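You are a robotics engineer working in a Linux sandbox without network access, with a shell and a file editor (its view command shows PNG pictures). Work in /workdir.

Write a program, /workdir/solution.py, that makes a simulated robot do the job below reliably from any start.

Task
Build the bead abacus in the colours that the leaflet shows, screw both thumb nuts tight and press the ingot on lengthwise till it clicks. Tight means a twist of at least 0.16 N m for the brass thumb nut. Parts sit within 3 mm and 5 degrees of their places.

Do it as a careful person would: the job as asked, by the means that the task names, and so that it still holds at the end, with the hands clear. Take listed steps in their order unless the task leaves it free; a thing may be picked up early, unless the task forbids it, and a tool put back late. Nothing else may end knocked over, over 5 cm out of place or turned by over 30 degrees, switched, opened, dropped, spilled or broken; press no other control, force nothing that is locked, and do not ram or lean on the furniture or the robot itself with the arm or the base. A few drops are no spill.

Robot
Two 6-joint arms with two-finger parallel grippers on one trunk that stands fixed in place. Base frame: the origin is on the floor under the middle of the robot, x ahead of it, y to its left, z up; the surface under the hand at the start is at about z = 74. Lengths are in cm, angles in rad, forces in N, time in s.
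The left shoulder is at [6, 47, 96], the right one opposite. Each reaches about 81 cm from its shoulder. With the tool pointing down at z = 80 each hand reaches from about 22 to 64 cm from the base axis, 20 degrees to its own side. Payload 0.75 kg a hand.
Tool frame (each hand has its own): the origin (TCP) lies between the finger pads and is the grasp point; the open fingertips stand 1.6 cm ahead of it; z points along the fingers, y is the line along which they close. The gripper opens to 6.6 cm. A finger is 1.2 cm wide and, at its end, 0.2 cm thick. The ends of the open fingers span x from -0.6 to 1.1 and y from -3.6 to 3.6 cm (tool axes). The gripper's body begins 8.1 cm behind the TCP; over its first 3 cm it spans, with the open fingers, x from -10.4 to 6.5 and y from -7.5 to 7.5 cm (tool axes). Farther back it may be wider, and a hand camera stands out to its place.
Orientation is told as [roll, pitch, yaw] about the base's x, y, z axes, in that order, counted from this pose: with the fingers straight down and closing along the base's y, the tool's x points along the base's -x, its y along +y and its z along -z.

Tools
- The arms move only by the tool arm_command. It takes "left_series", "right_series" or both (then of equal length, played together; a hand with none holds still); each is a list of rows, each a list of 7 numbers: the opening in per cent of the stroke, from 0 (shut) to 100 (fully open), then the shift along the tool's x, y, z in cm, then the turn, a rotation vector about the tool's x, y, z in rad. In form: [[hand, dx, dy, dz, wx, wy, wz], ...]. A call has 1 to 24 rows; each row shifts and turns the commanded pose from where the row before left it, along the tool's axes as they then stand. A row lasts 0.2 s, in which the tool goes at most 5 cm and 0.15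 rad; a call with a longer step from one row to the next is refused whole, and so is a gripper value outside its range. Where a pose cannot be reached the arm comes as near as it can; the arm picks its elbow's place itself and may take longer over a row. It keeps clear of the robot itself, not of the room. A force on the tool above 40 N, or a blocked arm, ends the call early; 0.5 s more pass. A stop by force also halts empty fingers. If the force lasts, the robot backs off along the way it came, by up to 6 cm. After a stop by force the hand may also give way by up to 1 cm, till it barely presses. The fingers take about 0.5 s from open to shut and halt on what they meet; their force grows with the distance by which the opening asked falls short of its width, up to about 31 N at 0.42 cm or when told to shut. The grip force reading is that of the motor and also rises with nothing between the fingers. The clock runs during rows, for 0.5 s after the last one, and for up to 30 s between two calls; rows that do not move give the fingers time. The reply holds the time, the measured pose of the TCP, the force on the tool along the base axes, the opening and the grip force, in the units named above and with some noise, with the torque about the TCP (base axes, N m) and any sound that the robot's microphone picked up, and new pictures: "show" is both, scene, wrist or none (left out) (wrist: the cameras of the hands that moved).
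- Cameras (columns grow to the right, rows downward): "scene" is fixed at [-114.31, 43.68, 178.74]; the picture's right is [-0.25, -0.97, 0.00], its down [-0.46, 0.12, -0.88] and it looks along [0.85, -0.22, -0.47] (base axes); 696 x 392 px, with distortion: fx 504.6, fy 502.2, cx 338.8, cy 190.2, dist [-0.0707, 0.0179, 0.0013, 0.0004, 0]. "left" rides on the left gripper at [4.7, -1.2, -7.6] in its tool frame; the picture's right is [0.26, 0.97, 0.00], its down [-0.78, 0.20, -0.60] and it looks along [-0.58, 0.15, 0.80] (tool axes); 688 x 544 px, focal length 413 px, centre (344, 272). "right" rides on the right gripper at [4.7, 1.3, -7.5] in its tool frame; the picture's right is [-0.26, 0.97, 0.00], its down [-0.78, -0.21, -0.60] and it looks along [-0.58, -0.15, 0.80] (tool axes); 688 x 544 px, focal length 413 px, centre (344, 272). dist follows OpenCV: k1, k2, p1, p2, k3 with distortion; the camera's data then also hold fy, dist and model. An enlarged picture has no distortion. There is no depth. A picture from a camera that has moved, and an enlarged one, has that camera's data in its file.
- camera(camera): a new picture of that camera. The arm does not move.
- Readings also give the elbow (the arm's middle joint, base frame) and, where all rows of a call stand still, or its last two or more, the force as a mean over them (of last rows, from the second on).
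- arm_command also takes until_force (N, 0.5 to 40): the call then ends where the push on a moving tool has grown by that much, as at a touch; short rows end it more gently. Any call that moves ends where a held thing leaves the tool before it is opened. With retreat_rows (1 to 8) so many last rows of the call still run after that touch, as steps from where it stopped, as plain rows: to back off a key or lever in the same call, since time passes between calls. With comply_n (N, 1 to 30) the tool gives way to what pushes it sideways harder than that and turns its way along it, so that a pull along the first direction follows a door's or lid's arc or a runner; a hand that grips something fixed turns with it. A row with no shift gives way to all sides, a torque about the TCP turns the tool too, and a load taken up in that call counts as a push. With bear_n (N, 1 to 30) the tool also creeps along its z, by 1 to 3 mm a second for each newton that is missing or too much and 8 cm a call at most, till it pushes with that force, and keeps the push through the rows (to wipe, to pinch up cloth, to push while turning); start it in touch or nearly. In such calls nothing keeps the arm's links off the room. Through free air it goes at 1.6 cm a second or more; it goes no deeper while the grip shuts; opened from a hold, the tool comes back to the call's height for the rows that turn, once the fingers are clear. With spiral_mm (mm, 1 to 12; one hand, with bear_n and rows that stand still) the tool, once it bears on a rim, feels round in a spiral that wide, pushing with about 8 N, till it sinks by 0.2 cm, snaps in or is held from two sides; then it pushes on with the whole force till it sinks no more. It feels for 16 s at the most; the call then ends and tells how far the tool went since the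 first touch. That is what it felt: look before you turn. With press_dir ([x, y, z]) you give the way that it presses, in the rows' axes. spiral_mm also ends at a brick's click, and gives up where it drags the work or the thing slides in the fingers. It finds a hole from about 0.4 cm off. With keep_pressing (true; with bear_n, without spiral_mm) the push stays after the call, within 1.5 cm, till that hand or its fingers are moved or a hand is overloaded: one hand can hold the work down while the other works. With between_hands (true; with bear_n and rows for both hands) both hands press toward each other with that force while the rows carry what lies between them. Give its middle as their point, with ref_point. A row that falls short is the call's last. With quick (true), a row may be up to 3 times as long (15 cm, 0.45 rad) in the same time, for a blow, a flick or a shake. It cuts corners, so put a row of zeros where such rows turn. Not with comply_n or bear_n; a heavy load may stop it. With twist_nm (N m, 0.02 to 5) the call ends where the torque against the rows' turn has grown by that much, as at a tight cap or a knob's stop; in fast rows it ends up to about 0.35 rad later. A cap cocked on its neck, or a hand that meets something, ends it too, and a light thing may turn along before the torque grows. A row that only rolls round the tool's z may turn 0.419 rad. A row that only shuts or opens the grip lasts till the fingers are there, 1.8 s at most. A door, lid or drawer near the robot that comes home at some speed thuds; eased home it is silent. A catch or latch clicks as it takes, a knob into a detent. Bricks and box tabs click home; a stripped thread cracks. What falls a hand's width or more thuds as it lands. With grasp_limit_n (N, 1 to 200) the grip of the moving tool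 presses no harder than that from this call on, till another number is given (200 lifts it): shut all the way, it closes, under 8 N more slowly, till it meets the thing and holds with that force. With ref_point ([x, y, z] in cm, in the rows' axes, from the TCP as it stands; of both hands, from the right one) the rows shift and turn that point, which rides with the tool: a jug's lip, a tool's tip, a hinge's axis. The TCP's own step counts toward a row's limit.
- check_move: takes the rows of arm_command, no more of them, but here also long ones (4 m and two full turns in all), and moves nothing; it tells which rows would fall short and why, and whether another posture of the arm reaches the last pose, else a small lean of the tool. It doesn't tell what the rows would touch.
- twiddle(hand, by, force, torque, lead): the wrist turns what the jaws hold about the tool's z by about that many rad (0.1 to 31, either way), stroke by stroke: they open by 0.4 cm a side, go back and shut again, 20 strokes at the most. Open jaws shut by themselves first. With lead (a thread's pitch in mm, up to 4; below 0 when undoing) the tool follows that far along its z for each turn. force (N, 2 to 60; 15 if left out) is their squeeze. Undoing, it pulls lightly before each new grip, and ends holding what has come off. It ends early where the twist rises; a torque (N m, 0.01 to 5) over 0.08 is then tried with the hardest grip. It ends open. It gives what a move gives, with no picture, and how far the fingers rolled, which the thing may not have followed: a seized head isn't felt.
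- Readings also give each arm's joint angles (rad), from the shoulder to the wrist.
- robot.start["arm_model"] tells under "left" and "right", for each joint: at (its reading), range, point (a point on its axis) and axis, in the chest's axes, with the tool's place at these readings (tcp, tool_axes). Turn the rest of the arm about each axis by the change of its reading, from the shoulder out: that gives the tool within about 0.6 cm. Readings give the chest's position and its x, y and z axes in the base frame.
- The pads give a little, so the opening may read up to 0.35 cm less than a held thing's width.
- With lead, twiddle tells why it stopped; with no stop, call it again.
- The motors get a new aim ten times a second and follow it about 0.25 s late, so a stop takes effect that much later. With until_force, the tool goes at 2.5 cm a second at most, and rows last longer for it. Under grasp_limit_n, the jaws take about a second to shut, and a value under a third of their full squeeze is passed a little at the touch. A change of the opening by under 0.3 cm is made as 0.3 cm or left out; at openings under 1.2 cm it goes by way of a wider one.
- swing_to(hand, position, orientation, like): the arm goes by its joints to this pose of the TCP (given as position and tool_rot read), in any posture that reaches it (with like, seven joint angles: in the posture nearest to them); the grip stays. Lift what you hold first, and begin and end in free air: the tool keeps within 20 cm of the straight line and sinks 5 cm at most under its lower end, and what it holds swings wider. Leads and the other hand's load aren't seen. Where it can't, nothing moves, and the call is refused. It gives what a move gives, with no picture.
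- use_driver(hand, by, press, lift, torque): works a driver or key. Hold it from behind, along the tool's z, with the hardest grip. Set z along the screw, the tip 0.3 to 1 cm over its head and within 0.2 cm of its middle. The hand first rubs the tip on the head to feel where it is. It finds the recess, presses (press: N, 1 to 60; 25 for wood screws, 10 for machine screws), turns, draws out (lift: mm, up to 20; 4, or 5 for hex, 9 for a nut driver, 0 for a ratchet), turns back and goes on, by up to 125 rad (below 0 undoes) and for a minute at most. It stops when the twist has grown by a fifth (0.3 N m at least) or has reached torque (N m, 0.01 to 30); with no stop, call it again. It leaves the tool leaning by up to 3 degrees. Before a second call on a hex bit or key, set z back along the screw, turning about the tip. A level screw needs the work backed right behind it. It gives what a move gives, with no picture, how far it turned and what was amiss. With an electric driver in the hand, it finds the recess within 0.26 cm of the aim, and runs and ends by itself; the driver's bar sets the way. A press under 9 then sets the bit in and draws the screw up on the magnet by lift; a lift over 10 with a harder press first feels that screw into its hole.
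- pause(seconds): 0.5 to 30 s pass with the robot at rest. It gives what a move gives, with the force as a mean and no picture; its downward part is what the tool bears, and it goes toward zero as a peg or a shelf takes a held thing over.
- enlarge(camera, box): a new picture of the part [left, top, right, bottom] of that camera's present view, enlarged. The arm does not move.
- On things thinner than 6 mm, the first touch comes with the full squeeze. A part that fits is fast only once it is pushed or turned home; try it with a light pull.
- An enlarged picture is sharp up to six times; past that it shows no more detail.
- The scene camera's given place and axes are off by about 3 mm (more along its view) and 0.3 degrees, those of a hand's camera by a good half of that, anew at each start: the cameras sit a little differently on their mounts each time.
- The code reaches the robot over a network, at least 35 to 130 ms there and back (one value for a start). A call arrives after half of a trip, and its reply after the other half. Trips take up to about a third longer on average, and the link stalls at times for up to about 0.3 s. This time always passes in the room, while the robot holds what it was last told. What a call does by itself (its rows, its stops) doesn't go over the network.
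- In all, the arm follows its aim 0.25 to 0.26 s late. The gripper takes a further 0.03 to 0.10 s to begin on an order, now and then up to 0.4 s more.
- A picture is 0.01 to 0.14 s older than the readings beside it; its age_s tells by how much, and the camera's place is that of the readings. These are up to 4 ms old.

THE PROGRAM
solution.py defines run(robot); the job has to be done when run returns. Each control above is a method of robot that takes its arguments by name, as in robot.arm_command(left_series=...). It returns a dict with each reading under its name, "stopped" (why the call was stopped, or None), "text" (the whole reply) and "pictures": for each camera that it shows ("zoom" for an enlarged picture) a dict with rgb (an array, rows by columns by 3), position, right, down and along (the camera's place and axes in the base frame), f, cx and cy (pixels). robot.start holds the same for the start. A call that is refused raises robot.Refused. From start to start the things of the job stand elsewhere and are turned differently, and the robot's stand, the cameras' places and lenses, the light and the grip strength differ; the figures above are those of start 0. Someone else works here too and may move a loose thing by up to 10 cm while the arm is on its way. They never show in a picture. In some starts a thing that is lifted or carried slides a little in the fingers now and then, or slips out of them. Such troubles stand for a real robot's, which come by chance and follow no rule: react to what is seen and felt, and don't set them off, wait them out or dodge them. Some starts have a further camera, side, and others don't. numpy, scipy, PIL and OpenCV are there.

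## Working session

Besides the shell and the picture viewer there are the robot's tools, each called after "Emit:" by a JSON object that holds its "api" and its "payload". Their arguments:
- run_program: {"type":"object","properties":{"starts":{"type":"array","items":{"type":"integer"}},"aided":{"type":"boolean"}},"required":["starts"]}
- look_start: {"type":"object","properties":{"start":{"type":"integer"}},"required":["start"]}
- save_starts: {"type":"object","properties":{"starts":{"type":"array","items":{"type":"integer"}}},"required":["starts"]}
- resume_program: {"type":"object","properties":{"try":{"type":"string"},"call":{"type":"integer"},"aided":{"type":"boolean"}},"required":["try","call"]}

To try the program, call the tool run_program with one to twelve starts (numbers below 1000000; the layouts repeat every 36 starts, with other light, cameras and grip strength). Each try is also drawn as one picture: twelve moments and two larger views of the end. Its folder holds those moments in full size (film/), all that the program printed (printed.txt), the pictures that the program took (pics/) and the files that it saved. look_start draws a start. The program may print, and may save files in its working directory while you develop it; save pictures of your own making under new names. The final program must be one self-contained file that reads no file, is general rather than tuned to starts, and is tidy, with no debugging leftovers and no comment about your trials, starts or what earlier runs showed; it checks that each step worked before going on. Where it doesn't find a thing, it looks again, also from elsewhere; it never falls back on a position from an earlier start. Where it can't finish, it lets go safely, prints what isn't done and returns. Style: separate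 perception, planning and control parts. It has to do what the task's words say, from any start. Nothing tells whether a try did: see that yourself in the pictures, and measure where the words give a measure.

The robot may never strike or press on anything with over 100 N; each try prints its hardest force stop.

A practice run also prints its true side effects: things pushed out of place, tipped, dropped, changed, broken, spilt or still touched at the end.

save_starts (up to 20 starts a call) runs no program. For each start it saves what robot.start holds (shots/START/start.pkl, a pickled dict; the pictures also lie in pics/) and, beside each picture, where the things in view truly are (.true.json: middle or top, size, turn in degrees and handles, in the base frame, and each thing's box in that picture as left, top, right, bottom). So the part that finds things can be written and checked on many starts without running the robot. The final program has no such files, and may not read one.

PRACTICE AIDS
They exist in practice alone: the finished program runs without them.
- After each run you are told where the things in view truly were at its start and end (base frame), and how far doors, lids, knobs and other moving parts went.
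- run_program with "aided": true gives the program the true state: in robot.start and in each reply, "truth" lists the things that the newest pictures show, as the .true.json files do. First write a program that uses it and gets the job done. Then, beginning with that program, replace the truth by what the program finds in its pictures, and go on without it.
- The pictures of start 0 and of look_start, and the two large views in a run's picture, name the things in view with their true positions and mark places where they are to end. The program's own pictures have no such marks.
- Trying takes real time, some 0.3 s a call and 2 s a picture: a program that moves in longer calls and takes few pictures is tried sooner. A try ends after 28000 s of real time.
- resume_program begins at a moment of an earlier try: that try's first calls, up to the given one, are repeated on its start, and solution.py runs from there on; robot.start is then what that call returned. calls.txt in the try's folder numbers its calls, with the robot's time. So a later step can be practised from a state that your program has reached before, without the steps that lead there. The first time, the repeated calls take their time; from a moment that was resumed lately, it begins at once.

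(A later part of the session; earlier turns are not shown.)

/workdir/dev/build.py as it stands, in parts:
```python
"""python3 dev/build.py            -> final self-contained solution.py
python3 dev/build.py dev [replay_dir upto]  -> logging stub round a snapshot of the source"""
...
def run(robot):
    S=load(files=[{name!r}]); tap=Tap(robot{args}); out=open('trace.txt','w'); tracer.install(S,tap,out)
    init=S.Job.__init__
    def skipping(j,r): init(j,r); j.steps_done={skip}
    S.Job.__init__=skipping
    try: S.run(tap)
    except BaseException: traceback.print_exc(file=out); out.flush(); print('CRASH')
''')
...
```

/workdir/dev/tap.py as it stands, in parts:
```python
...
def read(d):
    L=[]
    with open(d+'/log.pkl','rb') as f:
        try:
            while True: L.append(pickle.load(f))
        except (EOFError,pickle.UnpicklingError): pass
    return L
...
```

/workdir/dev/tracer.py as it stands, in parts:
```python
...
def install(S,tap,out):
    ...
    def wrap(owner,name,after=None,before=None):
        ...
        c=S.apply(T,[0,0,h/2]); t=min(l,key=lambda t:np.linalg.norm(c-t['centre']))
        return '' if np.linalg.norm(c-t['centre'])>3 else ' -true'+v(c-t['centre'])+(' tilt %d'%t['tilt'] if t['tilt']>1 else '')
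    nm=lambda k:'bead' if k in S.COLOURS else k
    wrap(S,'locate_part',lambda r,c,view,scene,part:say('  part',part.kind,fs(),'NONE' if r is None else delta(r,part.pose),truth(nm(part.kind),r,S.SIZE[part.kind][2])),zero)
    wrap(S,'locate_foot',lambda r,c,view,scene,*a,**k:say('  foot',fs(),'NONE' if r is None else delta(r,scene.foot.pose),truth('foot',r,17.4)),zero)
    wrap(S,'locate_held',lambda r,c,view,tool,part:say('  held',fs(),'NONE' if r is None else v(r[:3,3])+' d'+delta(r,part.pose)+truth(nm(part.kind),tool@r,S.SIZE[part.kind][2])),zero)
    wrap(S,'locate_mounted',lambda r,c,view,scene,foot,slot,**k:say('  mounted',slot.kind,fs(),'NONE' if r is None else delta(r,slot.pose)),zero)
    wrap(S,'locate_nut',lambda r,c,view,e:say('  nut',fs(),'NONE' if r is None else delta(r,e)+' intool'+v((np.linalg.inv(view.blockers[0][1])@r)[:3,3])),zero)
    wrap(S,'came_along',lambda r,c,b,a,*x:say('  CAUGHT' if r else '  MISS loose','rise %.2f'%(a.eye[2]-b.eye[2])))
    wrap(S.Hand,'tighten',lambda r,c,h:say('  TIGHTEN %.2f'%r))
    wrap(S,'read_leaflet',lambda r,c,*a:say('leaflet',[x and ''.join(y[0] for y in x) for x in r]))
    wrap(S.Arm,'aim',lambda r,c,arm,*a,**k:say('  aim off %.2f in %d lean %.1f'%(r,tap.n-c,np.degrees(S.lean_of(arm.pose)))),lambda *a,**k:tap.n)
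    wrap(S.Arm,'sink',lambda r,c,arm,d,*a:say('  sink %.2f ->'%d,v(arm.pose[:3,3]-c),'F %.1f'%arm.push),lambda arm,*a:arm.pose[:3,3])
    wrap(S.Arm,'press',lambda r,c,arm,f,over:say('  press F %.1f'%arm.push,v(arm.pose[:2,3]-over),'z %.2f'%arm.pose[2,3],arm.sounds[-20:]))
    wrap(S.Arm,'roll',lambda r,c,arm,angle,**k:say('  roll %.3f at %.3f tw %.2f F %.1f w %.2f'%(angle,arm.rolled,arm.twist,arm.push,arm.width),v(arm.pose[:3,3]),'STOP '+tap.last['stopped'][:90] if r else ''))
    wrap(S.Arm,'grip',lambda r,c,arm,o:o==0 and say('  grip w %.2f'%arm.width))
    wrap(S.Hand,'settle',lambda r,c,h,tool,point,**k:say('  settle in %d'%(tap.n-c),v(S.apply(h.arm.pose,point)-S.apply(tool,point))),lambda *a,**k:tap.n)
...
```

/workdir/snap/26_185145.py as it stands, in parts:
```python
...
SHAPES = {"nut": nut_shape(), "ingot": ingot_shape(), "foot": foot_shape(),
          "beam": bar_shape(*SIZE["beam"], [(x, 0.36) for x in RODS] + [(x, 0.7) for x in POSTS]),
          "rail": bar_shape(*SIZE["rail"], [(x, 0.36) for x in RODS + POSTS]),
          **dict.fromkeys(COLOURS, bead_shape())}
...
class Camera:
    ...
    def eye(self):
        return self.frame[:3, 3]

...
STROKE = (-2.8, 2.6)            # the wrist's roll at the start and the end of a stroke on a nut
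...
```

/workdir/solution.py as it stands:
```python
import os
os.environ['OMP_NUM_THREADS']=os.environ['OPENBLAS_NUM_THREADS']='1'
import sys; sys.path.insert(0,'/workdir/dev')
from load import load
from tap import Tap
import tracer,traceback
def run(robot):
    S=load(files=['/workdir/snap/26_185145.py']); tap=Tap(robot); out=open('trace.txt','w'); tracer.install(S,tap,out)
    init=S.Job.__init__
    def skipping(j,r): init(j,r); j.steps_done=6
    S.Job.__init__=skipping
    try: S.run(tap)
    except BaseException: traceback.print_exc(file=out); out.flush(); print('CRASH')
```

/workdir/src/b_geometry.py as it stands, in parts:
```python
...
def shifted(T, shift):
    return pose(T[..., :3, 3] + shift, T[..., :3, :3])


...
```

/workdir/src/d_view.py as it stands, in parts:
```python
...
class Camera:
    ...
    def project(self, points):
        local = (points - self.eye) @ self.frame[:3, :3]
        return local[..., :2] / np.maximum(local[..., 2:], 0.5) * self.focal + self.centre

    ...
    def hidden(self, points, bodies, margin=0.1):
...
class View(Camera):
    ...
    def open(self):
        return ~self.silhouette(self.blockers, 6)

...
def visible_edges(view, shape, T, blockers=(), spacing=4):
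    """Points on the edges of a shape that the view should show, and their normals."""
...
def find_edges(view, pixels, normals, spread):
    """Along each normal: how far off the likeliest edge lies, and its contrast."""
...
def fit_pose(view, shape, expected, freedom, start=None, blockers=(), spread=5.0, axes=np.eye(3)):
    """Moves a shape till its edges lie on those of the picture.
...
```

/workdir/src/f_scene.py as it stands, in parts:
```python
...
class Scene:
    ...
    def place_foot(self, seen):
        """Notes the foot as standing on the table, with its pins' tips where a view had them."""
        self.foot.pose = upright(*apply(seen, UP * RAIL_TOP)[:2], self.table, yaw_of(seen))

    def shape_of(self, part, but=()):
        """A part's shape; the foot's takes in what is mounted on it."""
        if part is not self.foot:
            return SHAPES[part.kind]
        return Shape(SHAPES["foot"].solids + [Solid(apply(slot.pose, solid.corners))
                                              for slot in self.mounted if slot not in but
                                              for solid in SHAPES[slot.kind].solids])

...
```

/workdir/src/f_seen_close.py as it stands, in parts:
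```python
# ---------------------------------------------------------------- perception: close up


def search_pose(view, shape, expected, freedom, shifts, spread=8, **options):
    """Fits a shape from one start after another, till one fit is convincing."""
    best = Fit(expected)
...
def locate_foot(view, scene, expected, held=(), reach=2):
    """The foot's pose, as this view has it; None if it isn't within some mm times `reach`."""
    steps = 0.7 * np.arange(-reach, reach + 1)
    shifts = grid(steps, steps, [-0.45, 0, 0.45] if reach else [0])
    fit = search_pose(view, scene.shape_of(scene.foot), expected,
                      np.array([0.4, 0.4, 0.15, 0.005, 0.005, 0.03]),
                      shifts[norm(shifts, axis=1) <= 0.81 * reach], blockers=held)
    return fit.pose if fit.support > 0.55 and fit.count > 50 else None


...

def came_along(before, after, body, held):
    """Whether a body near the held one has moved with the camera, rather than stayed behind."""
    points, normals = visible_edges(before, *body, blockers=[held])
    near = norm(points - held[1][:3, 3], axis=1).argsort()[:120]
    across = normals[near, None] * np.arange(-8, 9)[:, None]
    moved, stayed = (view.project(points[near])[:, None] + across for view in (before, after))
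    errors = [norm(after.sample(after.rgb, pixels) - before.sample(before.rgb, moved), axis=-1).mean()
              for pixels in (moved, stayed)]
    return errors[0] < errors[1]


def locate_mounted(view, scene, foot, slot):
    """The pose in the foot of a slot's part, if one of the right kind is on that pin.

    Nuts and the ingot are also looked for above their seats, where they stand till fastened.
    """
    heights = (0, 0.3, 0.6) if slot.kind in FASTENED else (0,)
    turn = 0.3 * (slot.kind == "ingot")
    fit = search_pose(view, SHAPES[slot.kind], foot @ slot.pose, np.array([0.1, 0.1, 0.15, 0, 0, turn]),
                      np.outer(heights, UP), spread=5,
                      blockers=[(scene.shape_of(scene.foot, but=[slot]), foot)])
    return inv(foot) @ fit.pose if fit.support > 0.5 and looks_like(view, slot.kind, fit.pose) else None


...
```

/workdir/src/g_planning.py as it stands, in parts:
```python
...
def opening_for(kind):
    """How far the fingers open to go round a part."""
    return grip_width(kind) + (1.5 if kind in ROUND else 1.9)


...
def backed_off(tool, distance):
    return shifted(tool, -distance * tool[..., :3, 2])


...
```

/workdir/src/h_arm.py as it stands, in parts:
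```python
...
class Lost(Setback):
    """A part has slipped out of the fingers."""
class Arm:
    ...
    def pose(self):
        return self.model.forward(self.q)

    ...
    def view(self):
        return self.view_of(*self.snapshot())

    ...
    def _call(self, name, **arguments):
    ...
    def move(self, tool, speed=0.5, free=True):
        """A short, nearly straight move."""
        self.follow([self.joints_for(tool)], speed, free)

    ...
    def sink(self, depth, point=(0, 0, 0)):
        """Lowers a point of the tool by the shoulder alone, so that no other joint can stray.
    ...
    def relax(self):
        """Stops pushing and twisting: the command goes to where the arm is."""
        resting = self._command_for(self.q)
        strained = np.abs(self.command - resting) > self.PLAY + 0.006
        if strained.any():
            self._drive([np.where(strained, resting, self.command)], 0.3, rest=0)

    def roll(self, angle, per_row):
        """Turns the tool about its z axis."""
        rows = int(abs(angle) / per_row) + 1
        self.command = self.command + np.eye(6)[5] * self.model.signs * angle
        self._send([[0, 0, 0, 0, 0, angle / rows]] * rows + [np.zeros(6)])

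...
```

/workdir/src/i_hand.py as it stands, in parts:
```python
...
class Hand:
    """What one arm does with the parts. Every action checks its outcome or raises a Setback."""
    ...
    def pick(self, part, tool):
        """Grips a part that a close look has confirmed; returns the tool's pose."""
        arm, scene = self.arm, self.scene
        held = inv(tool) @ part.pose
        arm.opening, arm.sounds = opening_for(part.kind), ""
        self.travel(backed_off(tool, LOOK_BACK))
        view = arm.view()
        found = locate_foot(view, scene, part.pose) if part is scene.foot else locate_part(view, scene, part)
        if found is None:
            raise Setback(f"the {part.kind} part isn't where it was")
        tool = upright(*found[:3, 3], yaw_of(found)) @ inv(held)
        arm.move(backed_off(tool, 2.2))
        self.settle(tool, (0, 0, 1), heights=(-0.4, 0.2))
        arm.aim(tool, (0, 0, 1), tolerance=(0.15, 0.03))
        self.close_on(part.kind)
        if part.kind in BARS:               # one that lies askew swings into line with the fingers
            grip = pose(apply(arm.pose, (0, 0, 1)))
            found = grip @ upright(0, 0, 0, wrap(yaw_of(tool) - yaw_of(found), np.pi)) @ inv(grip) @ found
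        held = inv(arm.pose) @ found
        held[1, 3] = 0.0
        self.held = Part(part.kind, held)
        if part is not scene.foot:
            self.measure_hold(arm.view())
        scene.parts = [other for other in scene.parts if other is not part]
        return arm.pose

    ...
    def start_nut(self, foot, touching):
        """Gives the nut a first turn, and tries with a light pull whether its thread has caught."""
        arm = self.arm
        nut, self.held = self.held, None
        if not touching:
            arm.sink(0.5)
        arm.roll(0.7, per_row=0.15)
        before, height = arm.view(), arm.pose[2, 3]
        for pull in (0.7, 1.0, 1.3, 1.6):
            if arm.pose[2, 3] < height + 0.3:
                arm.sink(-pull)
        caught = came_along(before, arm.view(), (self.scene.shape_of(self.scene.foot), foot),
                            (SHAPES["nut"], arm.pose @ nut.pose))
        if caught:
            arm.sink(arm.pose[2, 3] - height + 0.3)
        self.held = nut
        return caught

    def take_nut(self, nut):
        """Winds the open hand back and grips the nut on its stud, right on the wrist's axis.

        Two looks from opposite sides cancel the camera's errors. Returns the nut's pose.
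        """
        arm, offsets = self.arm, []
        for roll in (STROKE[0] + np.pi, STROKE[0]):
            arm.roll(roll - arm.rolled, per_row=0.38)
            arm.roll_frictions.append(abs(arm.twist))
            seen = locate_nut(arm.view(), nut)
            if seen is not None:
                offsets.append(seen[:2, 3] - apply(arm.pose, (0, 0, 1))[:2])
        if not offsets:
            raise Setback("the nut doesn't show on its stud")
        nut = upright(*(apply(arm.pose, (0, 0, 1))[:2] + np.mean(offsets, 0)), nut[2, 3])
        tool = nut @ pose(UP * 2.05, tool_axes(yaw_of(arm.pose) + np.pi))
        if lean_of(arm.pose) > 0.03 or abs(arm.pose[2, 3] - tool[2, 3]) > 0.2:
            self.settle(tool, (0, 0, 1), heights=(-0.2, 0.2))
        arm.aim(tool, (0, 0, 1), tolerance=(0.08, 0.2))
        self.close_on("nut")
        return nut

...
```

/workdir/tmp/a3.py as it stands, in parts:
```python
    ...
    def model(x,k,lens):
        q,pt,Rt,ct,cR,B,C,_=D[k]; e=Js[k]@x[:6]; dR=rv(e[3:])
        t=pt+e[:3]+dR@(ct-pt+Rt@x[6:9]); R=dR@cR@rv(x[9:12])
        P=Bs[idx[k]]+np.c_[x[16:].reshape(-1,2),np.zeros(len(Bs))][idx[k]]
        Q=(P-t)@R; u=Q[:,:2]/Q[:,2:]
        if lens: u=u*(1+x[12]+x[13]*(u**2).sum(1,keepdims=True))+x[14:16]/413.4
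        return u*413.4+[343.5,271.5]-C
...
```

```bash
cd /workdir && python3 - <<'E'
import sys,glob; sys.path.insert(0,'/workdir/dev')
from tap import *
L=read('runs/019_start3')
for n in list(range(712,718))+list(range(739,749))+list(range(768,773))+list(range(785,790)):
    name,k,r=L[n]; s=k.get('right_series'); T=r['truth']; f=[t for t in T if 'foot' in t['name']][0]; p=np.array(r['right_position']); u=[t for t in T if 'nut' in t['name'] and np.linalg.norm(t['centre']-p)<3][0]
    print(n,'turn %.2f rows %d'%(sum(x[6] for x in s),len(s)),'q %.0f'%np.degrees(r['right_joint angles'][6]),'foot',f['yaw'],f['tilt'],'rel',(f['yaw']-u['yaw'])%360,'M',r['right_moment'],'F',r['right_wrist_force'],'w',r['right_gripper_width'],r['right_grasp_force'],'z',p[2])
L=read('runs/022_start2')
for n in list(range(400,408))+list(range(417,423)):
    name,k,r=L[n]; s=k.get('left_series'); T=r['truth']; f=[t for t in T if 'foot' in t['name']][0]; p=np.array(r['left_position']); u=[t for t in T if 'nut' in t['name'] and np.linalg.norm(t['centre']-p)<3][0]
    print(n,'turn %.2f'%sum(x[6] for x in s),'rel',(f['yaw']-u['yaw'])%360,'M',r['left_moment'],'F',r['left_wrist_force'],'w',r['left_gripper_width'],'R: M',r['right_moment'],'F',r['right_wrist_force'])
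E
```

```text
712 turn 0.15 rows 4 q -6 foot 79.0 0 rel 114.0 M [0.08, 0.02, 0.08] F [-1.0, -3.8, 11.7] w 2.25 30.4 z 92.75
713 turn 0.15 rows 4 q 2 foot 79.0 0 rel 123.0 M [0.12, 0.04, 0.07] F [-1.4, -3.7, 10.2] w 2.25 29.8 z 92.74
714 turn 0.15 rows 4 q 11 foot 79.0 0 rel 131.0 M [-0.11, 0.19, 0.13] F [1.9, -0.7, 13.0] w 2.25 30.4 z 92.74
715 turn 0.15 rows 4 q 19 foot 79.0 0 rel 140.0 M [0.03, 0.08, 0.15] F [0.7, 0.3, 13.2] w 2.25 30.3 z 92.73
716 turn 0.15 rows 4 q 28 foot 79.0 0 rel 149.0 M [0.13, 0.06, 0.19] F [-1.3, -4.5, 11.0] w 2.25 30.2 z 92.73
717 turn -0.02 rows 3 q 27 foot 79.0 0 rel 149.0 M [0.06, -0.06, -0.1] F [0.9, -0.2, -1.4] w 2.25 30.4 z 92.73
739 turn 0.15 rows 4 q -42 foot 78.0 0 rel 127.0 M [-0.15, 0.09, 0.08] F [-0.1, 0.5, 12.9] w 2.2 29.7 z 92.52
740 turn 0.15 rows 4 q -34 foot 78.0 0 rel 136.0 M [0.05, -0.03, 0.07] F [-2.3, -3.7, 10.8] w 2.2 30.3 z 92.52
741 turn 0.15 rows 4 q -25 foot 78.0 0 rel 144.0 M [0.01, -0.04, 0.16] F [-2.0, -3.8, 10.8] w 2.2 29.6 z 92.51
742 turn 0.15 rows 4 q -17 foot 78.0 0 rel 153.0 M [0.02, -0.05, 0.26] F [-1.6, -3.4, 10.3] w 2.2 29.4 z 92.52
743 turn 0.15 rows 4 q -8 foot 78.0 0 rel 158.0 M [0.08, 0.04, 0.34] F [-1.0, -3.4, 9.3] w 2.23 30.4 z 92.48
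744 turn 0.15 rows 4 q 0 foot 78.0 0 rel 158.0 M [-0.06, 0.07, 0.29] F [-0.5, 2.5, 12.2] w 2.27 29.7 z 92.37
745 turn 0.15 rows 4 q 9 foot 78.0 0 rel 161.0 M [-0.07, 0.15, 0.14] F [1.5, 1.1, 11.6] w 2.3 30.3 z 92.3
746 turn 0.15 rows 4 q 18 foot 78.0 0 rel 169.0 M [0.05, 0.17, 0.17] F [-0.4, -1.2, 9.3] w 2.3 30.2 z 92.29
747 turn 0.15 rows 4 q 26 foot 78.0 0 rel 178.0 M [0.08, 0.14, 0.18] F [0.3, -1.2, 8.8] w 2.3 30.0 z 92.29
748 turn -0.01 rows 3 q 26 foot 78.0 0 rel 178.0 M [-0.13, -0.1, -0.07] F [1.5, 4.1, 1.2] w 2.3 30.4 z 92.29
768 turn -0.00 rows 5 q -58 foot 82.0 0 rel 178.0 M [-0.01, 0.09, -0.09] F [1.0, 3.1, 11.7] w 2.25 29.8 z 92.52
769 turn -0.15 rows 4 q -66 foot 82.0 0 rel 178.0 M [0.04, -0.06, -0.29] F [0.2, -0.2, 8.2] w 2.3 30.2 z 92.44
770 turn -0.15 rows 4 q -74 foot 82.0 0 rel 178.0 M [-0.02, -0.02, -0.2] F [-0.2, 0.8, 9.4] w 2.27 30.4 z 92.39
771 turn -0.30 rows 4 q -91 foot 82.0 0 rel 178.0 M [-0.03, 0.03, -0.18] F [1.1, 3.7, 8.5] w 2.12 29.7 z 92.31
772 turn -0.30 rows 4 q -109 foot 82.0 0 rel 165.0 M [-0.01, 0.0, -0.15] F [0.3, 2.2, 8.8] w 2.12 30.2 z 92.28
785 turn -0.00 rows 5 q -57 foot 82.0 0 rel 164.0 M [-0.01, 0.01, 0.07] F [0.5, 0.9, 9.3] w 2.17 30.1 z 92.63
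786 turn 0.45 rows 4 q -32 foot 82.0 0 rel 165.0 M [-0.06, 0.14, 0.25] F [-1.4, -5.4, 11.5] w 2.17 30.1 z 92.5
787 turn 0.45 rows 4 q -6 foot 82.0 0 rel 171.0 M [-0.2, 0.04, 0.16] F [-2.3, -4.5, 13.7] w 2.02 30.3 z 92.29
788 turn 0.45 rows 4 q 19 foot 82.0 0 rel 194.0 M [0.04, 0.22, 0.24] F [-3.2, -5.6, 12.2] w 2.0 30.0 z 92.28
789 turn 0.00 rows 3 q 20 foot 82.0 0 rel 195.0 M [0.14, 0.09, 0.08] F [0.4, 2.4, 1.4] w 2.0 30.3 z 92.29
400 turn 0.45 rel 331.0 M [-0.18, -0.05, 0.07] F [-1.1, 0.0, -0.6] w 2.3 R: M [0.02, -0.13, -0.03] F [-0.8, 0.3, 2.2]
401 turn 0.45 rel 357.0 M [-0.2, -0.04, 0.11] F [-1.2, 0.7, 0.3] w 2.3 R: M [0.02, -0.19, -0.05] F [-0.3, 0.6, 2.3]
402 turn 0.45 rel 22.0 M [-0.12, 0.0, 0.18] F [-1.9, 0.7, 0.2] w 2.3 R: M [-0.07, -0.21, -0.07] F [-0.1, 1.3, 2.2]
403 turn 0.20 rel 34.0 M [-0.11, 0.07, 0.15] F [1.5, -3.3, -0.4] w 2.3 R: M [-0.01, -0.23, -0.1] F [-0.8, 1.3, 2.0]
404 turn 0.20 rel 45.0 M [-0.11, 0.04, 0.17] F [-0.1, 0.4, -0.2] w 2.3 R: M [0.01, -0.22, -0.1] F [0.0, 0.8, 1.8]
405 turn 0.20 rel 56.0 M [-0.06, -0.04, 0.21] F [-1.0, -0.4, -0.2] w 2.3 R: M [0.02, -0.18, -0.09] F [0.3, 0.5, 2.6]
406 turn 0.00 rel 57.0 M [-0.03, 0.24, 0.12] F [-0.7, -0.1, 1.9] w 2.3 R: M [0.06, -0.14, -0.09] F [0.8, 1.9, 1.6]
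407 turn 0.00 rel 57.0 M [0.03, 0.05, 0.1] F [0.5, -0.4, 0.8] w 3.7 R: M [0.01, -0.18, -0.04] F [-0.6, 0.9, 2.0]
417 turn 0.45 rel 77.0 M [0.06, -0.04, 0.25] F [1.2, -2.4, -0.4] w 2.17 R: M [-0.02, -0.12, -0.03] F [-0.6, 1.8, 2.8]
418 turn 0.20 rel 87.0 M [-0.11, -0.01, 0.2] F [0.1, -0.9, 0.0] w 2.17 R: M [-0.06, -0.07, -0.01] F [0.0, 0.6, 2.3]
419 turn 0.20 rel 99.0 M [-0.21, -0.23, 0.3] F [-0.7, 1.3, 0.1] w 2.17 R: M [-0.06, 0.02, 0.2] F [-0.8, 0.6, 2.0]
420 turn 0.20 rel 109.0 M [0.07, 0.05, 0.27] F [2.2, -3.9, 0.0] w 2.17 R: M [-0.05, -0.13, 0.04] F [-0.4, 1.0, 2.8]
421 turn -0.02 rel 109.0 M [0.04, 0.1, -0.02] F [1.9, -2.6, -0.2] w 2.17 R: M [-0.02, -0.08, 0.06] F [-0.1, 1.5, 1.2]
422 turn 0.00 rel 109.0 M [0.01, 0.0, -0.02] F [1.0, -2.9, -0.1] w 3.67 R: M [0.06, 0.06, 0.07] F [1.5, 1.8, 1.2]
```

```bash
cd /workdir && python3 - <<'E'
import re
def sub(f,a,b):
    s=open(f).read(); assert s.count(a)==1,(f,a,s.count(a)); open(f,'w').write(s.replace(a,b))
s=open('src/f_seen_close.py').read()
a=s[s.index('def came_along'):s.index('def locate_mounted')]
sub('src/f_seen_close.py',a,'''def stayed_put(before, after, shape, T, held):
    """Whether most edges of a body are in the second view just where they were in the first."""
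    T = fit_pose(before, shape, T, NEARLY_UPRIGHT, blockers=[held], spread=8).pose
    points, normals = visible_edges(before, shape, T, [held])
    first, contrast = find_edges(before, before.project(points), normals, 1.5)
    second, _ = find_edges(after, after.project(points), normals, 5)
    clear = (np.abs(first) < 1.5) & (contrast > 0.05) & ~after.hidden(points, after.blockers)
    return np.sum(np.abs(second - first)[clear] < 1.5) > 0.6 * clear.sum()


''')
sub('src/f_seen_close.py','''    fit = search_pose(view, scene.shape_of(scene.foot), expected,
                      np.array([0.4, 0.4, 0.15, 0.005, 0.005, 0.03]),
''','''    fit = search_pose(view, scene.shape_of(scene.foot), expected, NEARLY_UPRIGHT,
''')
sub('src/f_seen_close.py','perception: close up\n\n','perception: close up\n\nNEARLY_UPRIGHT = np.array([0.4, 0.4, 0.15, 0.005, 0.005, 0.03])     # likely error of the foot\'s pose\n\n')
s=open('src/i_hand.py').read()
a=s[s.index('        arm.roll(0.7, per_row=0.15)'):s.index('    def take_nut')]
sub('src/i_hand.py',a,'''        arm.roll(0.7, per_row=0.15)
        seat = arm.pose[2, 3]
        arm.sink(-0.7)
        before, height = arm.view(), arm.pose[2, 3]
        for pull in (1.0, 1.2, 1.4, 1.6, 1.8):
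            if arm.pose[2, 3] < height + 0.7:
                arm.sink(-pull)
        caught = not stayed_put(before, arm.view(), self.scene.shape_of(self.scene.foot), foot,
                                (SHAPES["nut"], arm.pose @ nut.pose))
        for _ in range(2):
            if caught and arm.pose[2, 3] > seat + 0.15:
                arm.sink(arm.pose[2, 3] - seat + 0.3)
        self.held = nut
        return caught

''')
sub('src/i_hand.py','''        try:
            arm.move(backed_off(tool, 2.2))
''','''        if (foot := locate_foot(arm.view(), self.scene, self.scene.foot.pose)) is not None:
            grip = inv(self.scene.foot.pose) @ tool
            self.scene.place_foot(foot)
            tool = self.scene.foot.pose @ grip
        try:
            arm.move(backed_off(tool, 2.2))
''')
sub('dev/tracer.py',"""wrap(S,'came_along',lambda r,c,b,a,*x:say('  CAUGHT' if r else '  MISS loose',""","""wrap(S,'stayed_put',lambda r,c,b,a,*x:say('  CAUGHT' if not r else '  MISS loose',""")
sub('dev/build.py',"    try: S.run(tap)\n","    if {os.environ.get('PATCH','')!r}: exec(open('/workdir/'+{os.environ.get('PATCH','')!r}).read(),dict(S=S,tap=tap,out=out))\n    try: S.run(tap)\n")
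E
cat > tmp/patch1.py <<'E'
import numpy as np
def say(*a): print('%4d %6.1f EXP'%(tap.n,0),*a,file=out,flush=True)
def rel(arm):
    T=tap.last.get('truth',[]); f=[t for t in T if 'foot' in t['name']]; u=[t for t in T if 'nut' in t['name'] and np.linalg.norm(t['centre']-arm.pose[:3,3])<3]
    return '%s f%s'%('%d'%((f[0]['yaw']-u[0]['yaw'])%360) if u and f else '?',f[0]['yaw'] if f else '?')
def screw(self,nut,free_turn):
    arm=self.arm; cum=0.7
    def regrip(nut,turned):
        arm.relax(); arm.grip(S.opening_for('nut')); return self.take_nut(S.shifted(nut,-S.UP*S.PITCH*turned/6.28))
    while cum<36.3:
        start=arm.rolled; room=min(S.STROKE[1]-start,36.35-cum)
        while room>0.01: t=min(room,3.0); arm.roll(t,per_row=.25); room-=t
        cum+=arm.rolled-start; nut=regrip(nut,arm.rolled-start)
    def probe(turn,nm,per=.04):
        nonlocal cum
        start=arm.rolled; rows=int(abs(turn)/per); k={arm.side+'_series':[[0.,0,0,0,0,0,turn/rows]]*rows}
        if nm: k['twist_nm']=nm
        arm.command=arm.command+np.eye(6)[5]*arm.model.signs*turn; stop=''
        try: arm._call('arm_command',**k)
        except S.Setback as e: stop=str(e)[12:110]
        cum+=arm.rolled-start; say('turn %.2f nm %.2f cum %.2f rel %s tw %.2f other %.2f w %.2f F %.0f'%(turn,nm,cum,rel(arm),arm.twist,arm.partner.reply[arm.partner.side+'_moment'][2],arm.width,arm.push),arm.sounds[-20:],stop)
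        if 'slipped' in stop: raise S.Lost(stop)
        return stop
    say('friction',np.median(arm.roll_frictions))
    try:
        for nm in (.08,.12,.16,.2,.24,.28,.34):
            for i in range(3):
                if arm.rolled>1.7: nut=regrip(nut,0)
                stop=probe(.8,nm)
                if stop: break
                if abs(arm.width-2.22)>.12: nut=regrip(nut,0)
                else: probe(-.04,0,.04)
            if not stop: break
            if arm.twist>.1: probe(-.04,0,.04)
    except S.Lost: pass
    arm.relax(); arm.grip(S.opening_for('nut'))
S.Hand.screw=screw
E
PATCH=tmp/patch1.py SKIP=6 python3 dev/build.py dev; tail -4 solution.py
```

```text
/workdir/snap/26_192540.py
    S.Job.__init__=skipping
    if 'tmp/patch1.py': exec(open('/workdir/'+'tmp/patch1.py').read(),dict(S=S,tap=tap,out=out))
    try: S.run(tap)
    except BaseException: traceback.print_exc(file=out); out.flush(); print('CRASH')
```

Emit:
{"api": "run_program", "payload": {"starts": [2,3,6,11], "aided": true}}

```text
start 2: the program ran to its end; ended at 907 s after 489 calls; force stops 0; side effects: none; picture: runs/023_start2/film.png
truly, at the start (base frame, cm): abacus foot middle [44.3, 8.6, 82.7], turned -91.0 degrees; abacus bead middle [30.1, 3.6, 74.8], turned -127.0 degrees; abacus bead middle [37.9, 31.4, 74.8], turned -2.0 degrees; abacus bead middle [30.8, 46.6, 74.8], turned 107.0 degrees; abacus bead middle [56.7, -13.7, 74.8], turned -168.0 degrees; abacus bead middle [41.5, 23.4, 74.8], turned -38.0 degrees; abacus bead middle [54.7, 2.5, 74.8], turned 71.0 degrees; abacus bead middle [56.7, 24.3, 74.8], turned 134.0 degrees; abacus bead middle [31.2, 12.3, 74.8], turned 177.0 degrees; abacus bead middle [28.1, -13.0, 74.8], turned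 -30.0 degrees; abacus bead middle [53.8, 10.7, 74.8], turned 68.0 degrees; abacus bead middle [24.7, -3.6, 74.8], turned -156.0 degrees; abacus bead middle [35.2, 21.5, 74.8], turned 123.0 degrees; abacus beam middle [47.7, 32.7, 74.6], turned -88.0 degrees; abacus top rail middle [44.0, -25.1, 74.7], turned 178.0 degrees; brass thumb nut middle [37.0, 36.4, 75.1], turned -134.0 degrees
truly, at the end (base frame, cm): abacus foot middle [27.1, 0.6, 82.7], turned -103.0 degrees; abacus bead middle [35.8, -14.0, 74.8], turned -172.0 degrees; abacus bead middle [37.9, 31.4, 74.8], turned -2.0 degrees; abacus bead middle [56.7, -13.7, 74.8], turned -168.0 degrees; abacus bead middle [41.5, 23.4, 74.8], turned -38.0 degrees; abacus bead middle [54.7, 2.5, 74.8], turned 71.0 degrees; abacus bead middle [56.7, 24.3, 74.8], turned 134.0 degrees; abacus bead middle [31.8, 16.2, 74.8], turned -164.0 degrees; abacus bead middle [25.8, -16.1, 74.8], turned -45.0 degrees; abacus bead middle [53.8, 10.7, 74.8], turned 68.0 degrees; abacus bead middle [29.9, 22.3, 74.8], turned -128.0 degrees; abacus bead middle [39.9, -9.8, 74.8], turned 114.0 degrees; abacus bead middle [35.2, 21.5, 74.8], turned 123.0 degrees; abacus beam middle [47.7, 32.7, 74.6], turned -88.0 degrees; abacus top rail middle [27.1, 0.6, 89.9], turned -103.0 degrees; brass thumb nut middle [29.0, 8.7, 91.7], turned 122.0 degrees
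The abacus is built, both nuts are tight and the ingot has clicked.

start 3: the program ran to its end; ended at 1541 s after 872 calls; force stops 1, the hardest at 41 N; side effects: none; picture: runs/023_start3/film.png
truly, at the start (base frame, cm): abacus foot middle [38.3, 5.0, 82.7], turned 96.0 degrees; abacus bead middle [40.0, 25.2, 74.8], turned -176.0 degrees; abacus bead middle [60.6, 14.1, 74.8], turned 177.0 degrees; abacus bead middle [53.4, 30.5, 74.8], turned 23.0 degrees; abacus bead middle [40.0, -25.6, 74.8], turned 93.0 degrees; abacus bead middle [62.3, 31.9, 74.8], turned -131.0 degrees; abacus bead middle [34.4, 25.4, 74.8], turned -174.0 degrees; abacus bead middle [36.8, 38.8, 74.8], turned 146.0 degrees; abacus bead middle [37.8, -13.9, 74.8], turned 136.0 degrees; abacus bead middle [61.1, -9.2, 74.8], turned 146.0 degrees; abacus bead middle [50.8, -5.3, 74.8], turned -139.0 degrees; abacus bead middle [36.5, 48.5, 74.8], turned 106.0 degrees; abacus bead middle [48.4, -21.8, 74.8], turned 165.0 degrees; abacus bead middle [53.4, 23.9, 74.8], turned -21.0 degrees; abacus beam middle [54.6, 42.7, 74.6], turned -163.0 degrees; abacus top rail middle [28.4, -10.2, 74.7], turned -89.0 degrees
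truly, at the end (base frame, cm): abacus foot middle [28.7, 1.0, 82.7], turned 77.0 degrees; abacus bead middle [40.0, 25.2, 74.8], turned -176.0 degrees; abacus bead middle [53.4, 30.5, 74.8], turned 23.0 degrees; abacus bead middle [40.0, -25.6, 74.8], turned 93.0 degrees; abacus bead middle [62.3, 31.9, 74.8], turned -131.0 degrees; abacus bead middle [28.0, 18.0, 74.8], turned -90.0 degrees; abacus bead middle [34.4, 25.4, 74.8], turned -174.0 degrees; abacus bead middle [36.8, 38.8, 74.8], turned 146.0 degrees; abacus bead middle [37.8, -13.9, 74.8], turned 136.0 degrees; abacus bead middle [61.1, -9.2, 74.8], turned 146.0 degrees; abacus bead middle [50.8, -5.3, 74.8], turned -139.0 degrees; abacus bead middle [48.4, -21.8, 74.8], turned 165.0 degrees; abacus bead middle [53.4, 23.9, 74.8], turned -21.0 degrees; abacus beam middle [54.6, 42.7, 74.6], turned -163.0 degrees; abacus top rail middle [28.6, 0.9, 89.9], turned 77.0 degrees; brass thumb nut middle [26.8, -7.1, 91.7], turned -147.0 degrees
Setback: a part slipped out of the right hand
Setback: the right arm has no clear way
Setback: the ingot doesn't click
Setback: the left arm was stopped in row 5 (left hand): the force on the tool passed its limit at 41 N (the readings are from after the stop); the commanded pose is now the measured one
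Setback: the ingot doesn't click
Setback: the ingot doesn't click
The abacus is built, both nuts are tight and the ingot has clicked.

start 6: the program ran to its end; ended at 810 s after 455 calls; force stops 0; side effects: none; picture: runs/023_start6/film.png
truly, at the start (base frame, cm): abacus foot middle [45.8, -7.8, 82.7], turned -90.0 degrees; abacus bead middle [53.7, 16.5, 74.8], turned 20.0 degrees; abacus bead middle [66.4, 17.7, 74.8], turned 89.0 degrees; abacus bead middle [38.2, -10.3, 74.8], turned -66.0 degrees; abacus bead middle [32.7, -25.3, 74.8], turned -163.0 degrees; abacus bead middle [25.6, 17.1, 74.8], turned 34.0 degrees; abacus bead middle [55.0, -18.5, 74.8], turned -141.0 degrees; abacus bead middle [37.5, 5.3, 74.8], turned -125.0 degrees; abacus bead middle [34.8, -4.9, 74.8], turned 177.0 degrees; abacus bead middle [52.9, 7.8, 74.8], turned 27.0 degrees; abacus bead middle [26.9, -11.8, 74.8], turned -127.0 degrees; abacus bead middle [28.1, -34.9, 74.8], turned 165.0 degrees; abacus bead middle [40.2, -39.0, 74.8], turned 139.0 degrees; abacus bead middle [31.1, 6.2, 74.8], turned -19.0 degrees; abacus bead middle [32.1, -47.6, 74.8], turned -127.0 degrees; abacus bead middle [60.8, -4.6, 74.8], turned -49.0 degrees
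truly, at the end (base frame, cm): abacus foot middle [26.9, 0.0, 82.7], turned -91.0 degrees; abacus bead middle [53.7, 16.5, 74.8], turned 20.0 degrees; abacus bead middle [66.4, 17.7, 74.8], turned 89.0 degrees; abacus bead middle [38.2, -10.3, 74.8], turned -66.0 degrees; abacus bead middle [32.7, -25.3, 74.8], turned -163.0 degrees; abacus bead middle [25.6, 17.1, 74.8], turned 34.0 degrees; abacus bead middle [55.0, -18.5, 74.8], turned -141.0 degrees; abacus bead middle [37.5, 5.3, 74.8], turned -125.0 degrees; abacus bead middle [34.8, -4.9, 74.8], turned 177.0 degrees; abacus bead middle [52.9, 7.8, 74.8], turned 27.0 degrees; abacus bead middle [32.2, -15.9, 74.8], turned -142.0 degrees; abacus bead middle [28.1, -34.9, 74.8], turned 165.0 degrees; abacus bead middle [40.2, -39.0, 74.8], turned 139.0 degrees; abacus bead middle [35.8, 14.4, 74.8], turned 26.0 degrees; abacus bead middle [32.1, -47.6, 74.8], turned -127.0 degrees; abacus bead middle [60.8, -4.6, 74.8], turned -49.0 degrees
The abacus is built, both nuts are tight and the ingot has clicked.

start 11: the program ran to its end; ended at 834 s after 467 calls; force stops 0; side effects: none; picture: runs/023_start11/film.png
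truly, at the start (base frame, cm): abacus foot middle [43.9, 24.2, 82.7], turned -83.0 degrees; abacus bead middle [23.3, 29.1, 74.8], turned 132.0 degrees; abacus bead middle [24.2, 18.4, 74.8], turned -49.0 degrees; abacus bead middle [56.1, 18.3, 74.8], turned -75.0 degrees; abacus bead middle [38.6, -2.5, 74.8], turned -174.0 degrees; abacus bead middle [53.8, 31.7, 74.8], turned -53.0 degrees; abacus bead middle [44.8, -6.2, 74.8], turned 179.0 degrees; abacus bead middle [22.7, 38.3, 74.8], turned -113.0 degrees; abacus bead middle [34.1, 31.5, 74.8], turned -158.0 degrees; abacus bead middle [25.5, 47.0, 74.8], turned 4.0 degrees; abacus bead middle [32.9, 3.6, 74.8], turned -9.0 degrees; abacus bead middle [31.4, -13.0, 74.8], turned 89.0 degrees; abacus bead middle [28.8, -3.2, 74.8], turned -164.0 degrees; abacus bead middle [39.0, -21.7, 74.8], turned 104.0 degrees; abacus bead middle [30.0, 19.2, 74.8], turned 13.0 degrees; abacus beam middle [50.6, 41.9, 74.6], turned -25.0 degrees
truly, at the end (base frame, cm): abacus foot middle [27.2, -0.2, 82.7], turned -90.0 degrees; abacus bead middle [23.3, 29.1, 74.8], turned 132.0 degrees; abacus bead middle [24.2, 18.4, 74.8], turned -49.0 degrees; abacus bead middle [56.1, 18.3, 74.8], turned -75.0 degrees; abacus bead middle [53.8, 31.7, 74.8], turned -53.0 degrees; abacus bead middle [44.8, -6.2, 74.8], turned 179.0 degrees; abacus bead middle [22.7, 38.3, 74.8], turned -113.0 degrees; abacus bead middle [34.1, 31.5, 74.8], turned -158.0 degrees; abacus bead middle [25.5, 47.0, 74.8], turned 4.0 degrees; abacus bead middle [42.8, -11.5, 74.8], turned -22.0 degrees; abacus bead middle [30.9, -15.5, 74.8], turned 73.0 degrees; abacus bead middle [36.8, -15.7, 74.8], turned -134.0 degrees; abacus bead middle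 [38.7, -7.7, 74.8], turned 98.0 degrees; abacus bead middle [39.0, -21.7, 74.8], turned 104.0 degrees; abacus bead middle [30.0, 19.2, 74.8], turned 13.0 degrees; abacus beam middle [50.6, 41.9, 74.6], turned -25.0 degrees
The abacus is built, both nuts are tight and the ingot has clicked.
```

```bash
cd /workdir; for s in 2 3 6 11; do echo == $s; grep -h -E "EXP|CAUGHT|MISS|SETBACK" runs/023_start$s/trace.txt | sed -E 's/^ *([0-9]+) +[0-9.]+ /\1 /; s/EXP //; s/ arm was stopped in row ([0-9]+).*/ STOP\1/; s/m was stopped in row ([0-9]+).*/ STOP\1/; s/turn //' | grep -v '^[0-9]* -0.04' | cut -c1-100; done
```

```text
== 2
192   MISS loose rise 0.91
193   thread MISS
209   CAUGHT rise 1.04
296 friction 0.053889163783673144
297 0.80 nm 0.08 cum 37.14 rel 173 f-99.0 tw 0.11 other 0.24 w 2.30 F 3  
299 0.80 nm 0.08 cum 37.89 rel 215 f-99.0 tw 0.16 other 0.24 w 2.27 F 0  
301 0.80 nm 0.08 cum 38.10 rel 227 f-99.0 tw -0.09 other 0.24 w 2.27 F 1   STOP7
302 0.80 nm 0.12 cum 38.40 rel 244 f-99.0 tw -0.21 other 0.24 w 2.27 F 2   STOP9
303 0.80 nm 0.16 cum 38.69 rel 261 f-99.0 tw -0.23 other 0.24 w 2.27 F 2   STOP10
304 0.80 nm 0.20 cum 39.35 rel 280 f-99.0 tw -0.25 other 0.24 w 2.17 F 3   STOP19
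305 0.80 nm 0.24 cum 39.71 rel 298 f-99.0 tw -0.27 other 0.24 w 2.17 F 1   STOP11
306 0.80 nm 0.28 cum 40.07 rel 318 f-99.0 tw -0.23 other 0.24 w 2.17 F 2   STOP12
307 0.80 nm 0.34 cum 40.86 rel 327 f-99.0 tw 0.28 other 0.24 w 2.00 F -0  
316 0.80 nm 0.34 cum 41.64 rel 337 f-100.0 tw 0.23 other 0.24 w 2.05 F 1  
327 0.80 nm 0.34 cum 42.43 rel 346 f-100.0 tw 0.28 other 0.24 w 2.12 F 0  
360   CAUGHT rise 1.15
443 friction 0.055159297040610344
444 0.80 nm 0.08 cum 37.13 rel ? f-103.0 tw 0.08 other -0.02 w 2.17 F 0  
446 0.80 nm 0.08 cum 37.89 rel ? f-103.0 tw 0.11 other -0.02 w 2.17 F -0  
448 0.80 nm 0.08 cum 38.17 rel ? f-103.0 tw -0.16 other -0.02 w 2.17 F -0   was stopped in row 10 (l
449 0.80 nm 0.12 cum 38.49 rel ? f-103.0 tw -0.09 other -0.02 w 2.17 F 1   was stopped in row 10 (le
450 0.80 nm 0.16 cum 39.00 rel ? f-103.0 tw -0.17 other -0.02 w 2.17 F 0   was stopped in row 14 (le
451 0.80 nm 0.20 cum 39.24 rel ? f-103.0 tw -0.26 other -0.02 w 2.17 F -1   was stopped in row 8 (le
452 0.80 nm 0.24 cum 39.56 rel ? f-103.0 tw -0.14 other -0.02 w 2.17 F -1   was stopped in row 10 (l
453 0.80 nm 0.28 cum 39.80 rel ? f-103.0 tw -0.24 other -0.02 w 2.17 F 0   was stopped in row 8 (lef
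454 0.80 nm 0.34 cum 40.47 rel ? f-103.0 tw -0.12 other -0.02 w 2.23 F 0   was stopped in row 19 (le
== 3
118   thread MISS
154   CAUGHT rise 0.96
232 friction 0.06301189442886235
233 0.80 nm 0.08 cum 37.13 rel 77 f76.0 tw 0.09 other -0.12 w 2.23 F -0  
235 0.80 nm 0.08 cum 37.89 rel 121 f76.0 tw 0.15 other -0.12 w 2.23 F 4  
237 0.80 nm 0.08 cum 38.16 rel 137 f76.0 tw -0.08 other -0.12 w 2.23 F 2   was stopped in row 8 (lef
238 0.80 nm 0.12 cum 38.50 rel 157 f76.0 tw -0.09 other -0.12 w 2.20 F 3   was stopped in row 10 (le
239 0.80 nm 0.16 cum 38.84 rel 177 f76.0 tw -0.11 other -0.12 w 2.20 F 2   was stopped in row 11 (le
240 0.80 nm 0.20 cum 39.13 rel 195 f76.0 tw -0.12 other -0.12 w 2.20 F 2   was stopped in row 10 (le
241 0.80 nm 0.24 cum 39.36 rel 210 f76.0 tw -0.07 other -0.12 w 2.17 F 3   was stopped in row 8 (lef
242 0.80 nm 0.28 cum 39.69 rel 227 f76.0 tw -0.08 other -0.12 w 2.20 F 3   was stopped in row 11 (le
243 0.80 nm 0.34 cum 40.47 rel 232 f76.0 tw 0.24 other -0.12 w 2.17 F 0  
245 0.80 nm 0.34 cum 41.23 rel 237 f75.0 tw 0.15 other -0.12 w 2.23 F -0  
255 0.80 nm 0.34 cum 42.00 rel 243 f75.0 tw 0.30 other -0.12 w 2.27 F -0  
289 !!!! SETBACK in travel : the right arm has no clear way
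292 !!!! SETBACK in set_down : a part slipped out of the right hand
335 !!!! SETBACK in travel : the right arm has no clear way
395   CAUGHT rise 0.73
474 friction 0.07090860110010938
475 0.80 nm 0.08 cum 37.12 rel 76 f76.0 tw 0.11 other 0.07 w 2.27 F 0  
477 0.80 nm 0.08 cum 37.87 rel 119 f76.0 tw 0.12 other 0.07 w 2.27 F 3  
479 0.80 nm 0.08 cum 38.09 rel 132 f76.0 tw -0.12 other 0.07 w 2.27 F 4   STOP7
480 0.80 nm 0.12 cum 38.43 rel 151 f76.0 tw -0.15 other 0.07 w 2.27 F 3   STOP10
481 0.80 nm 0.16 cum 39.11 rel 171 f76.0 tw -0.22 other 0.07 w 2.17 F 3   STOP18
482 0.80 nm 0.20 cum 39.47 rel 189 f76.0 tw -0.16 other 0.07 w 2.17 F 3   STOP11
483 0.80 nm 0.24 cum 39.88 rel 208 f76.0 tw -0.15 other 0.07 w 2.20 F 4   STOP12
484 0.80 nm 0.28 cum 40.22 rel 222 f76.0 tw -0.19 other 0.07 w 2.23 F 3   STOP11
485 0.80 nm 0.34 cum 40.63 rel 224 f77.0 tw -0.04 other 0.07 w 0.00 F 1  ed out of the right hand
540 !!!! SETBACK in snap : the ingot doesn't click
625 !!!! SETBACK in press : the left STOP5
705 !!!! SETBACK in snap : the ingot doesn't click
788 !!!! SETBACK in snap : the ingot doesn't click
== 6
144   MISS loose rise 0.97
145   thread MISS
158   CAUGHT rise 1.05
248 friction 0.05556739044969235
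249 0.80 nm 0.08 cum 37.12 rel ? f-89.0 tw 0.08 other 0.21 w 2.24 F 0  
251 0.80 nm 0.08 cum 37.89 rel ? f-89.0 tw 0.12 other 0.21 w 2.24 F -1  
253 0.80 nm 0.08 cum 38.23 rel ? f-89.0 tw -0.09 other 0.21 w 2.24 F -3   STOP10
254 0.80 nm 0.12 cum 38.38 rel ? f-90.0 tw -0.11 other 0.21 w 2.24 F -2   STOP5
255 0.80 nm 0.16 cum 38.66 rel ? f-90.0 tw -0.03 other 0.21 w 2.21 F -2   STOP9
256 0.80 nm 0.20 cum 39.06 rel ? f-90.0 tw -0.12 other 0.21 w 2.18 F -3   STOP12
257 0.80 nm 0.24 cum 39.27 rel ? f-90.0 tw -0.13 other 0.21 w 2.18 F -3   STOP8
258 0.80 nm 0.28 cum 39.53 rel ? f-90.0 tw -0.14 other 0.21 w 2.18 F -3   STOP8
259 0.80 nm 0.34 cum 40.32 rel ? f-89.0 tw 0.17 other 0.21 w 2.13 F 2  
261 0.80 nm 0.34 cum 40.66 rel ? f-89.0 tw -0.01 other 0.21 w 0.00 F -1  ed out of the right hand
307   CAUGHT rise 1.29
390 friction 0.05617540022553355
391 0.80 nm 0.08 cum 37.13 rel ? f-92.0 tw 0.08 other -0.05 w 2.21 F 2  
393 0.80 nm 0.08 cum 37.89 rel ? f-92.0 tw 0.18 other -0.05 w 2.21 F -0  
395 0.80 nm 0.08 cum 37.96 rel ? f-92.0 tw -0.09 other -0.05 w 2.21 F -0   was stopped in row 4 (lef
396 0.80 nm 0.12 cum 38.34 rel ? f-92.0 tw -0.18 other -0.05 w 2.18 F 0   was stopped in row 12 (lef
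397 0.80 nm 0.16 cum 38.70 rel ? f-92.0 tw -0.24 other -0.05 w 2.16 F 0   was stopped in row 10 (lef
398 0.80 nm 0.20 cum 39.05 rel ? f-92.0 tw -0.22 other -0.05 w 2.16 F 2   was stopped in row 10 (lef
399 0.80 nm 0.24 cum 39.51 rel ? f-92.0 tw -0.15 other -0.05 w 2.16 F 1   was stopped in row 14 (lef
400 0.80 nm 0.28 cum 40.30 rel ? f-92.0 tw 0.07 other -0.05 w 1.65 F 1  
== 11
187   CAUGHT rise 1.02
273 friction 0.06153817894595895
274 0.80 nm 0.08 cum 37.14 rel ? f-89.0 tw 0.15 other -0.12 w 2.25 F 0  
276 0.80 nm 0.08 cum 37.90 rel ? f-89.0 tw 0.17 other -0.12 w 2.21 F 5  
278 0.80 nm 0.08 cum 38.08 rel ? f-89.0 tw -0.16 other -0.12 w 2.20 F -2   was stopped in row 6 (lef
279 0.80 nm 0.12 cum 38.47 rel ? f-89.0 tw -0.17 other -0.12 w 2.19 F -4   was stopped in row 12 (le
280 0.80 nm 0.16 cum 38.88 rel ? f-90.0 tw -0.20 other -0.12 w 2.17 F -2   was stopped in row 13 (le
281 0.80 nm 0.20 cum 39.14 rel ? f-90.0 tw -0.09 other -0.12 w 2.16 F -2   was stopped in row 8 (lef
282 0.80 nm 0.24 cum 39.57 rel ? f-90.0 tw 0.01 other -0.12 w 2.16 F -2   was stopped in row 13 (lef
283 0.80 nm 0.28 cum 40.22 rel ? f-90.0 tw -0.13 other -0.12 w 1.94 F -3   was stopped in row 18 (le
284 0.80 nm 0.34 cum 40.56 rel ? f-89.0 tw 0.05 other -0.12 w 0.00 F 0  ed out of the left hand
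330   CAUGHT rise 0.74
412 friction 0.07544175519233964
413 0.80 nm 0.08 cum 37.12 rel ? f-89.0 tw 0.13 other 0.15 w 2.24 F 0  
415 0.80 nm 0.08 cum 37.88 rel ? f-89.0 tw 0.15 other 0.15 w 2.24 F 0  
417 0.80 nm 0.08 cum 38.04 rel ? f-89.0 tw -0.07 other 0.15 w 2.22 F 0   STOP6
418 0.80 nm 0.12 cum 38.58 rel ? f-90.0 tw -0.24 other 0.15 w 2.17 F 0   STOP16
419 0.80 nm 0.16 cum 39.08 rel ? f-90.0 tw -0.10 other 0.15 w 2.17 F -0   STOP14
420 0.80 nm 0.20 cum 39.40 rel ? f-90.0 tw -0.27 other 0.15 w 2.18 F -0   STOP10
421 0.80 nm 0.24 cum 39.74 rel ? f-90.0 tw -0.25 other 0.15 w 2.18 F -0   STOP11
422 0.80 nm 0.28 cum 39.97 rel ? f-90.0 tw -0.14 other 0.15 w 2.20 F 0   STOP7
423 0.80 nm 0.34 cum 40.75 rel ? f-89.0 tw 0.26 other 0.15 w 1.91 F 3  
432 0.80 nm 0.34 cum 41.55 rel ? f-90.0 tw -0.03 other 0.15 w 0.00 F -1  ed out of the right hand
```

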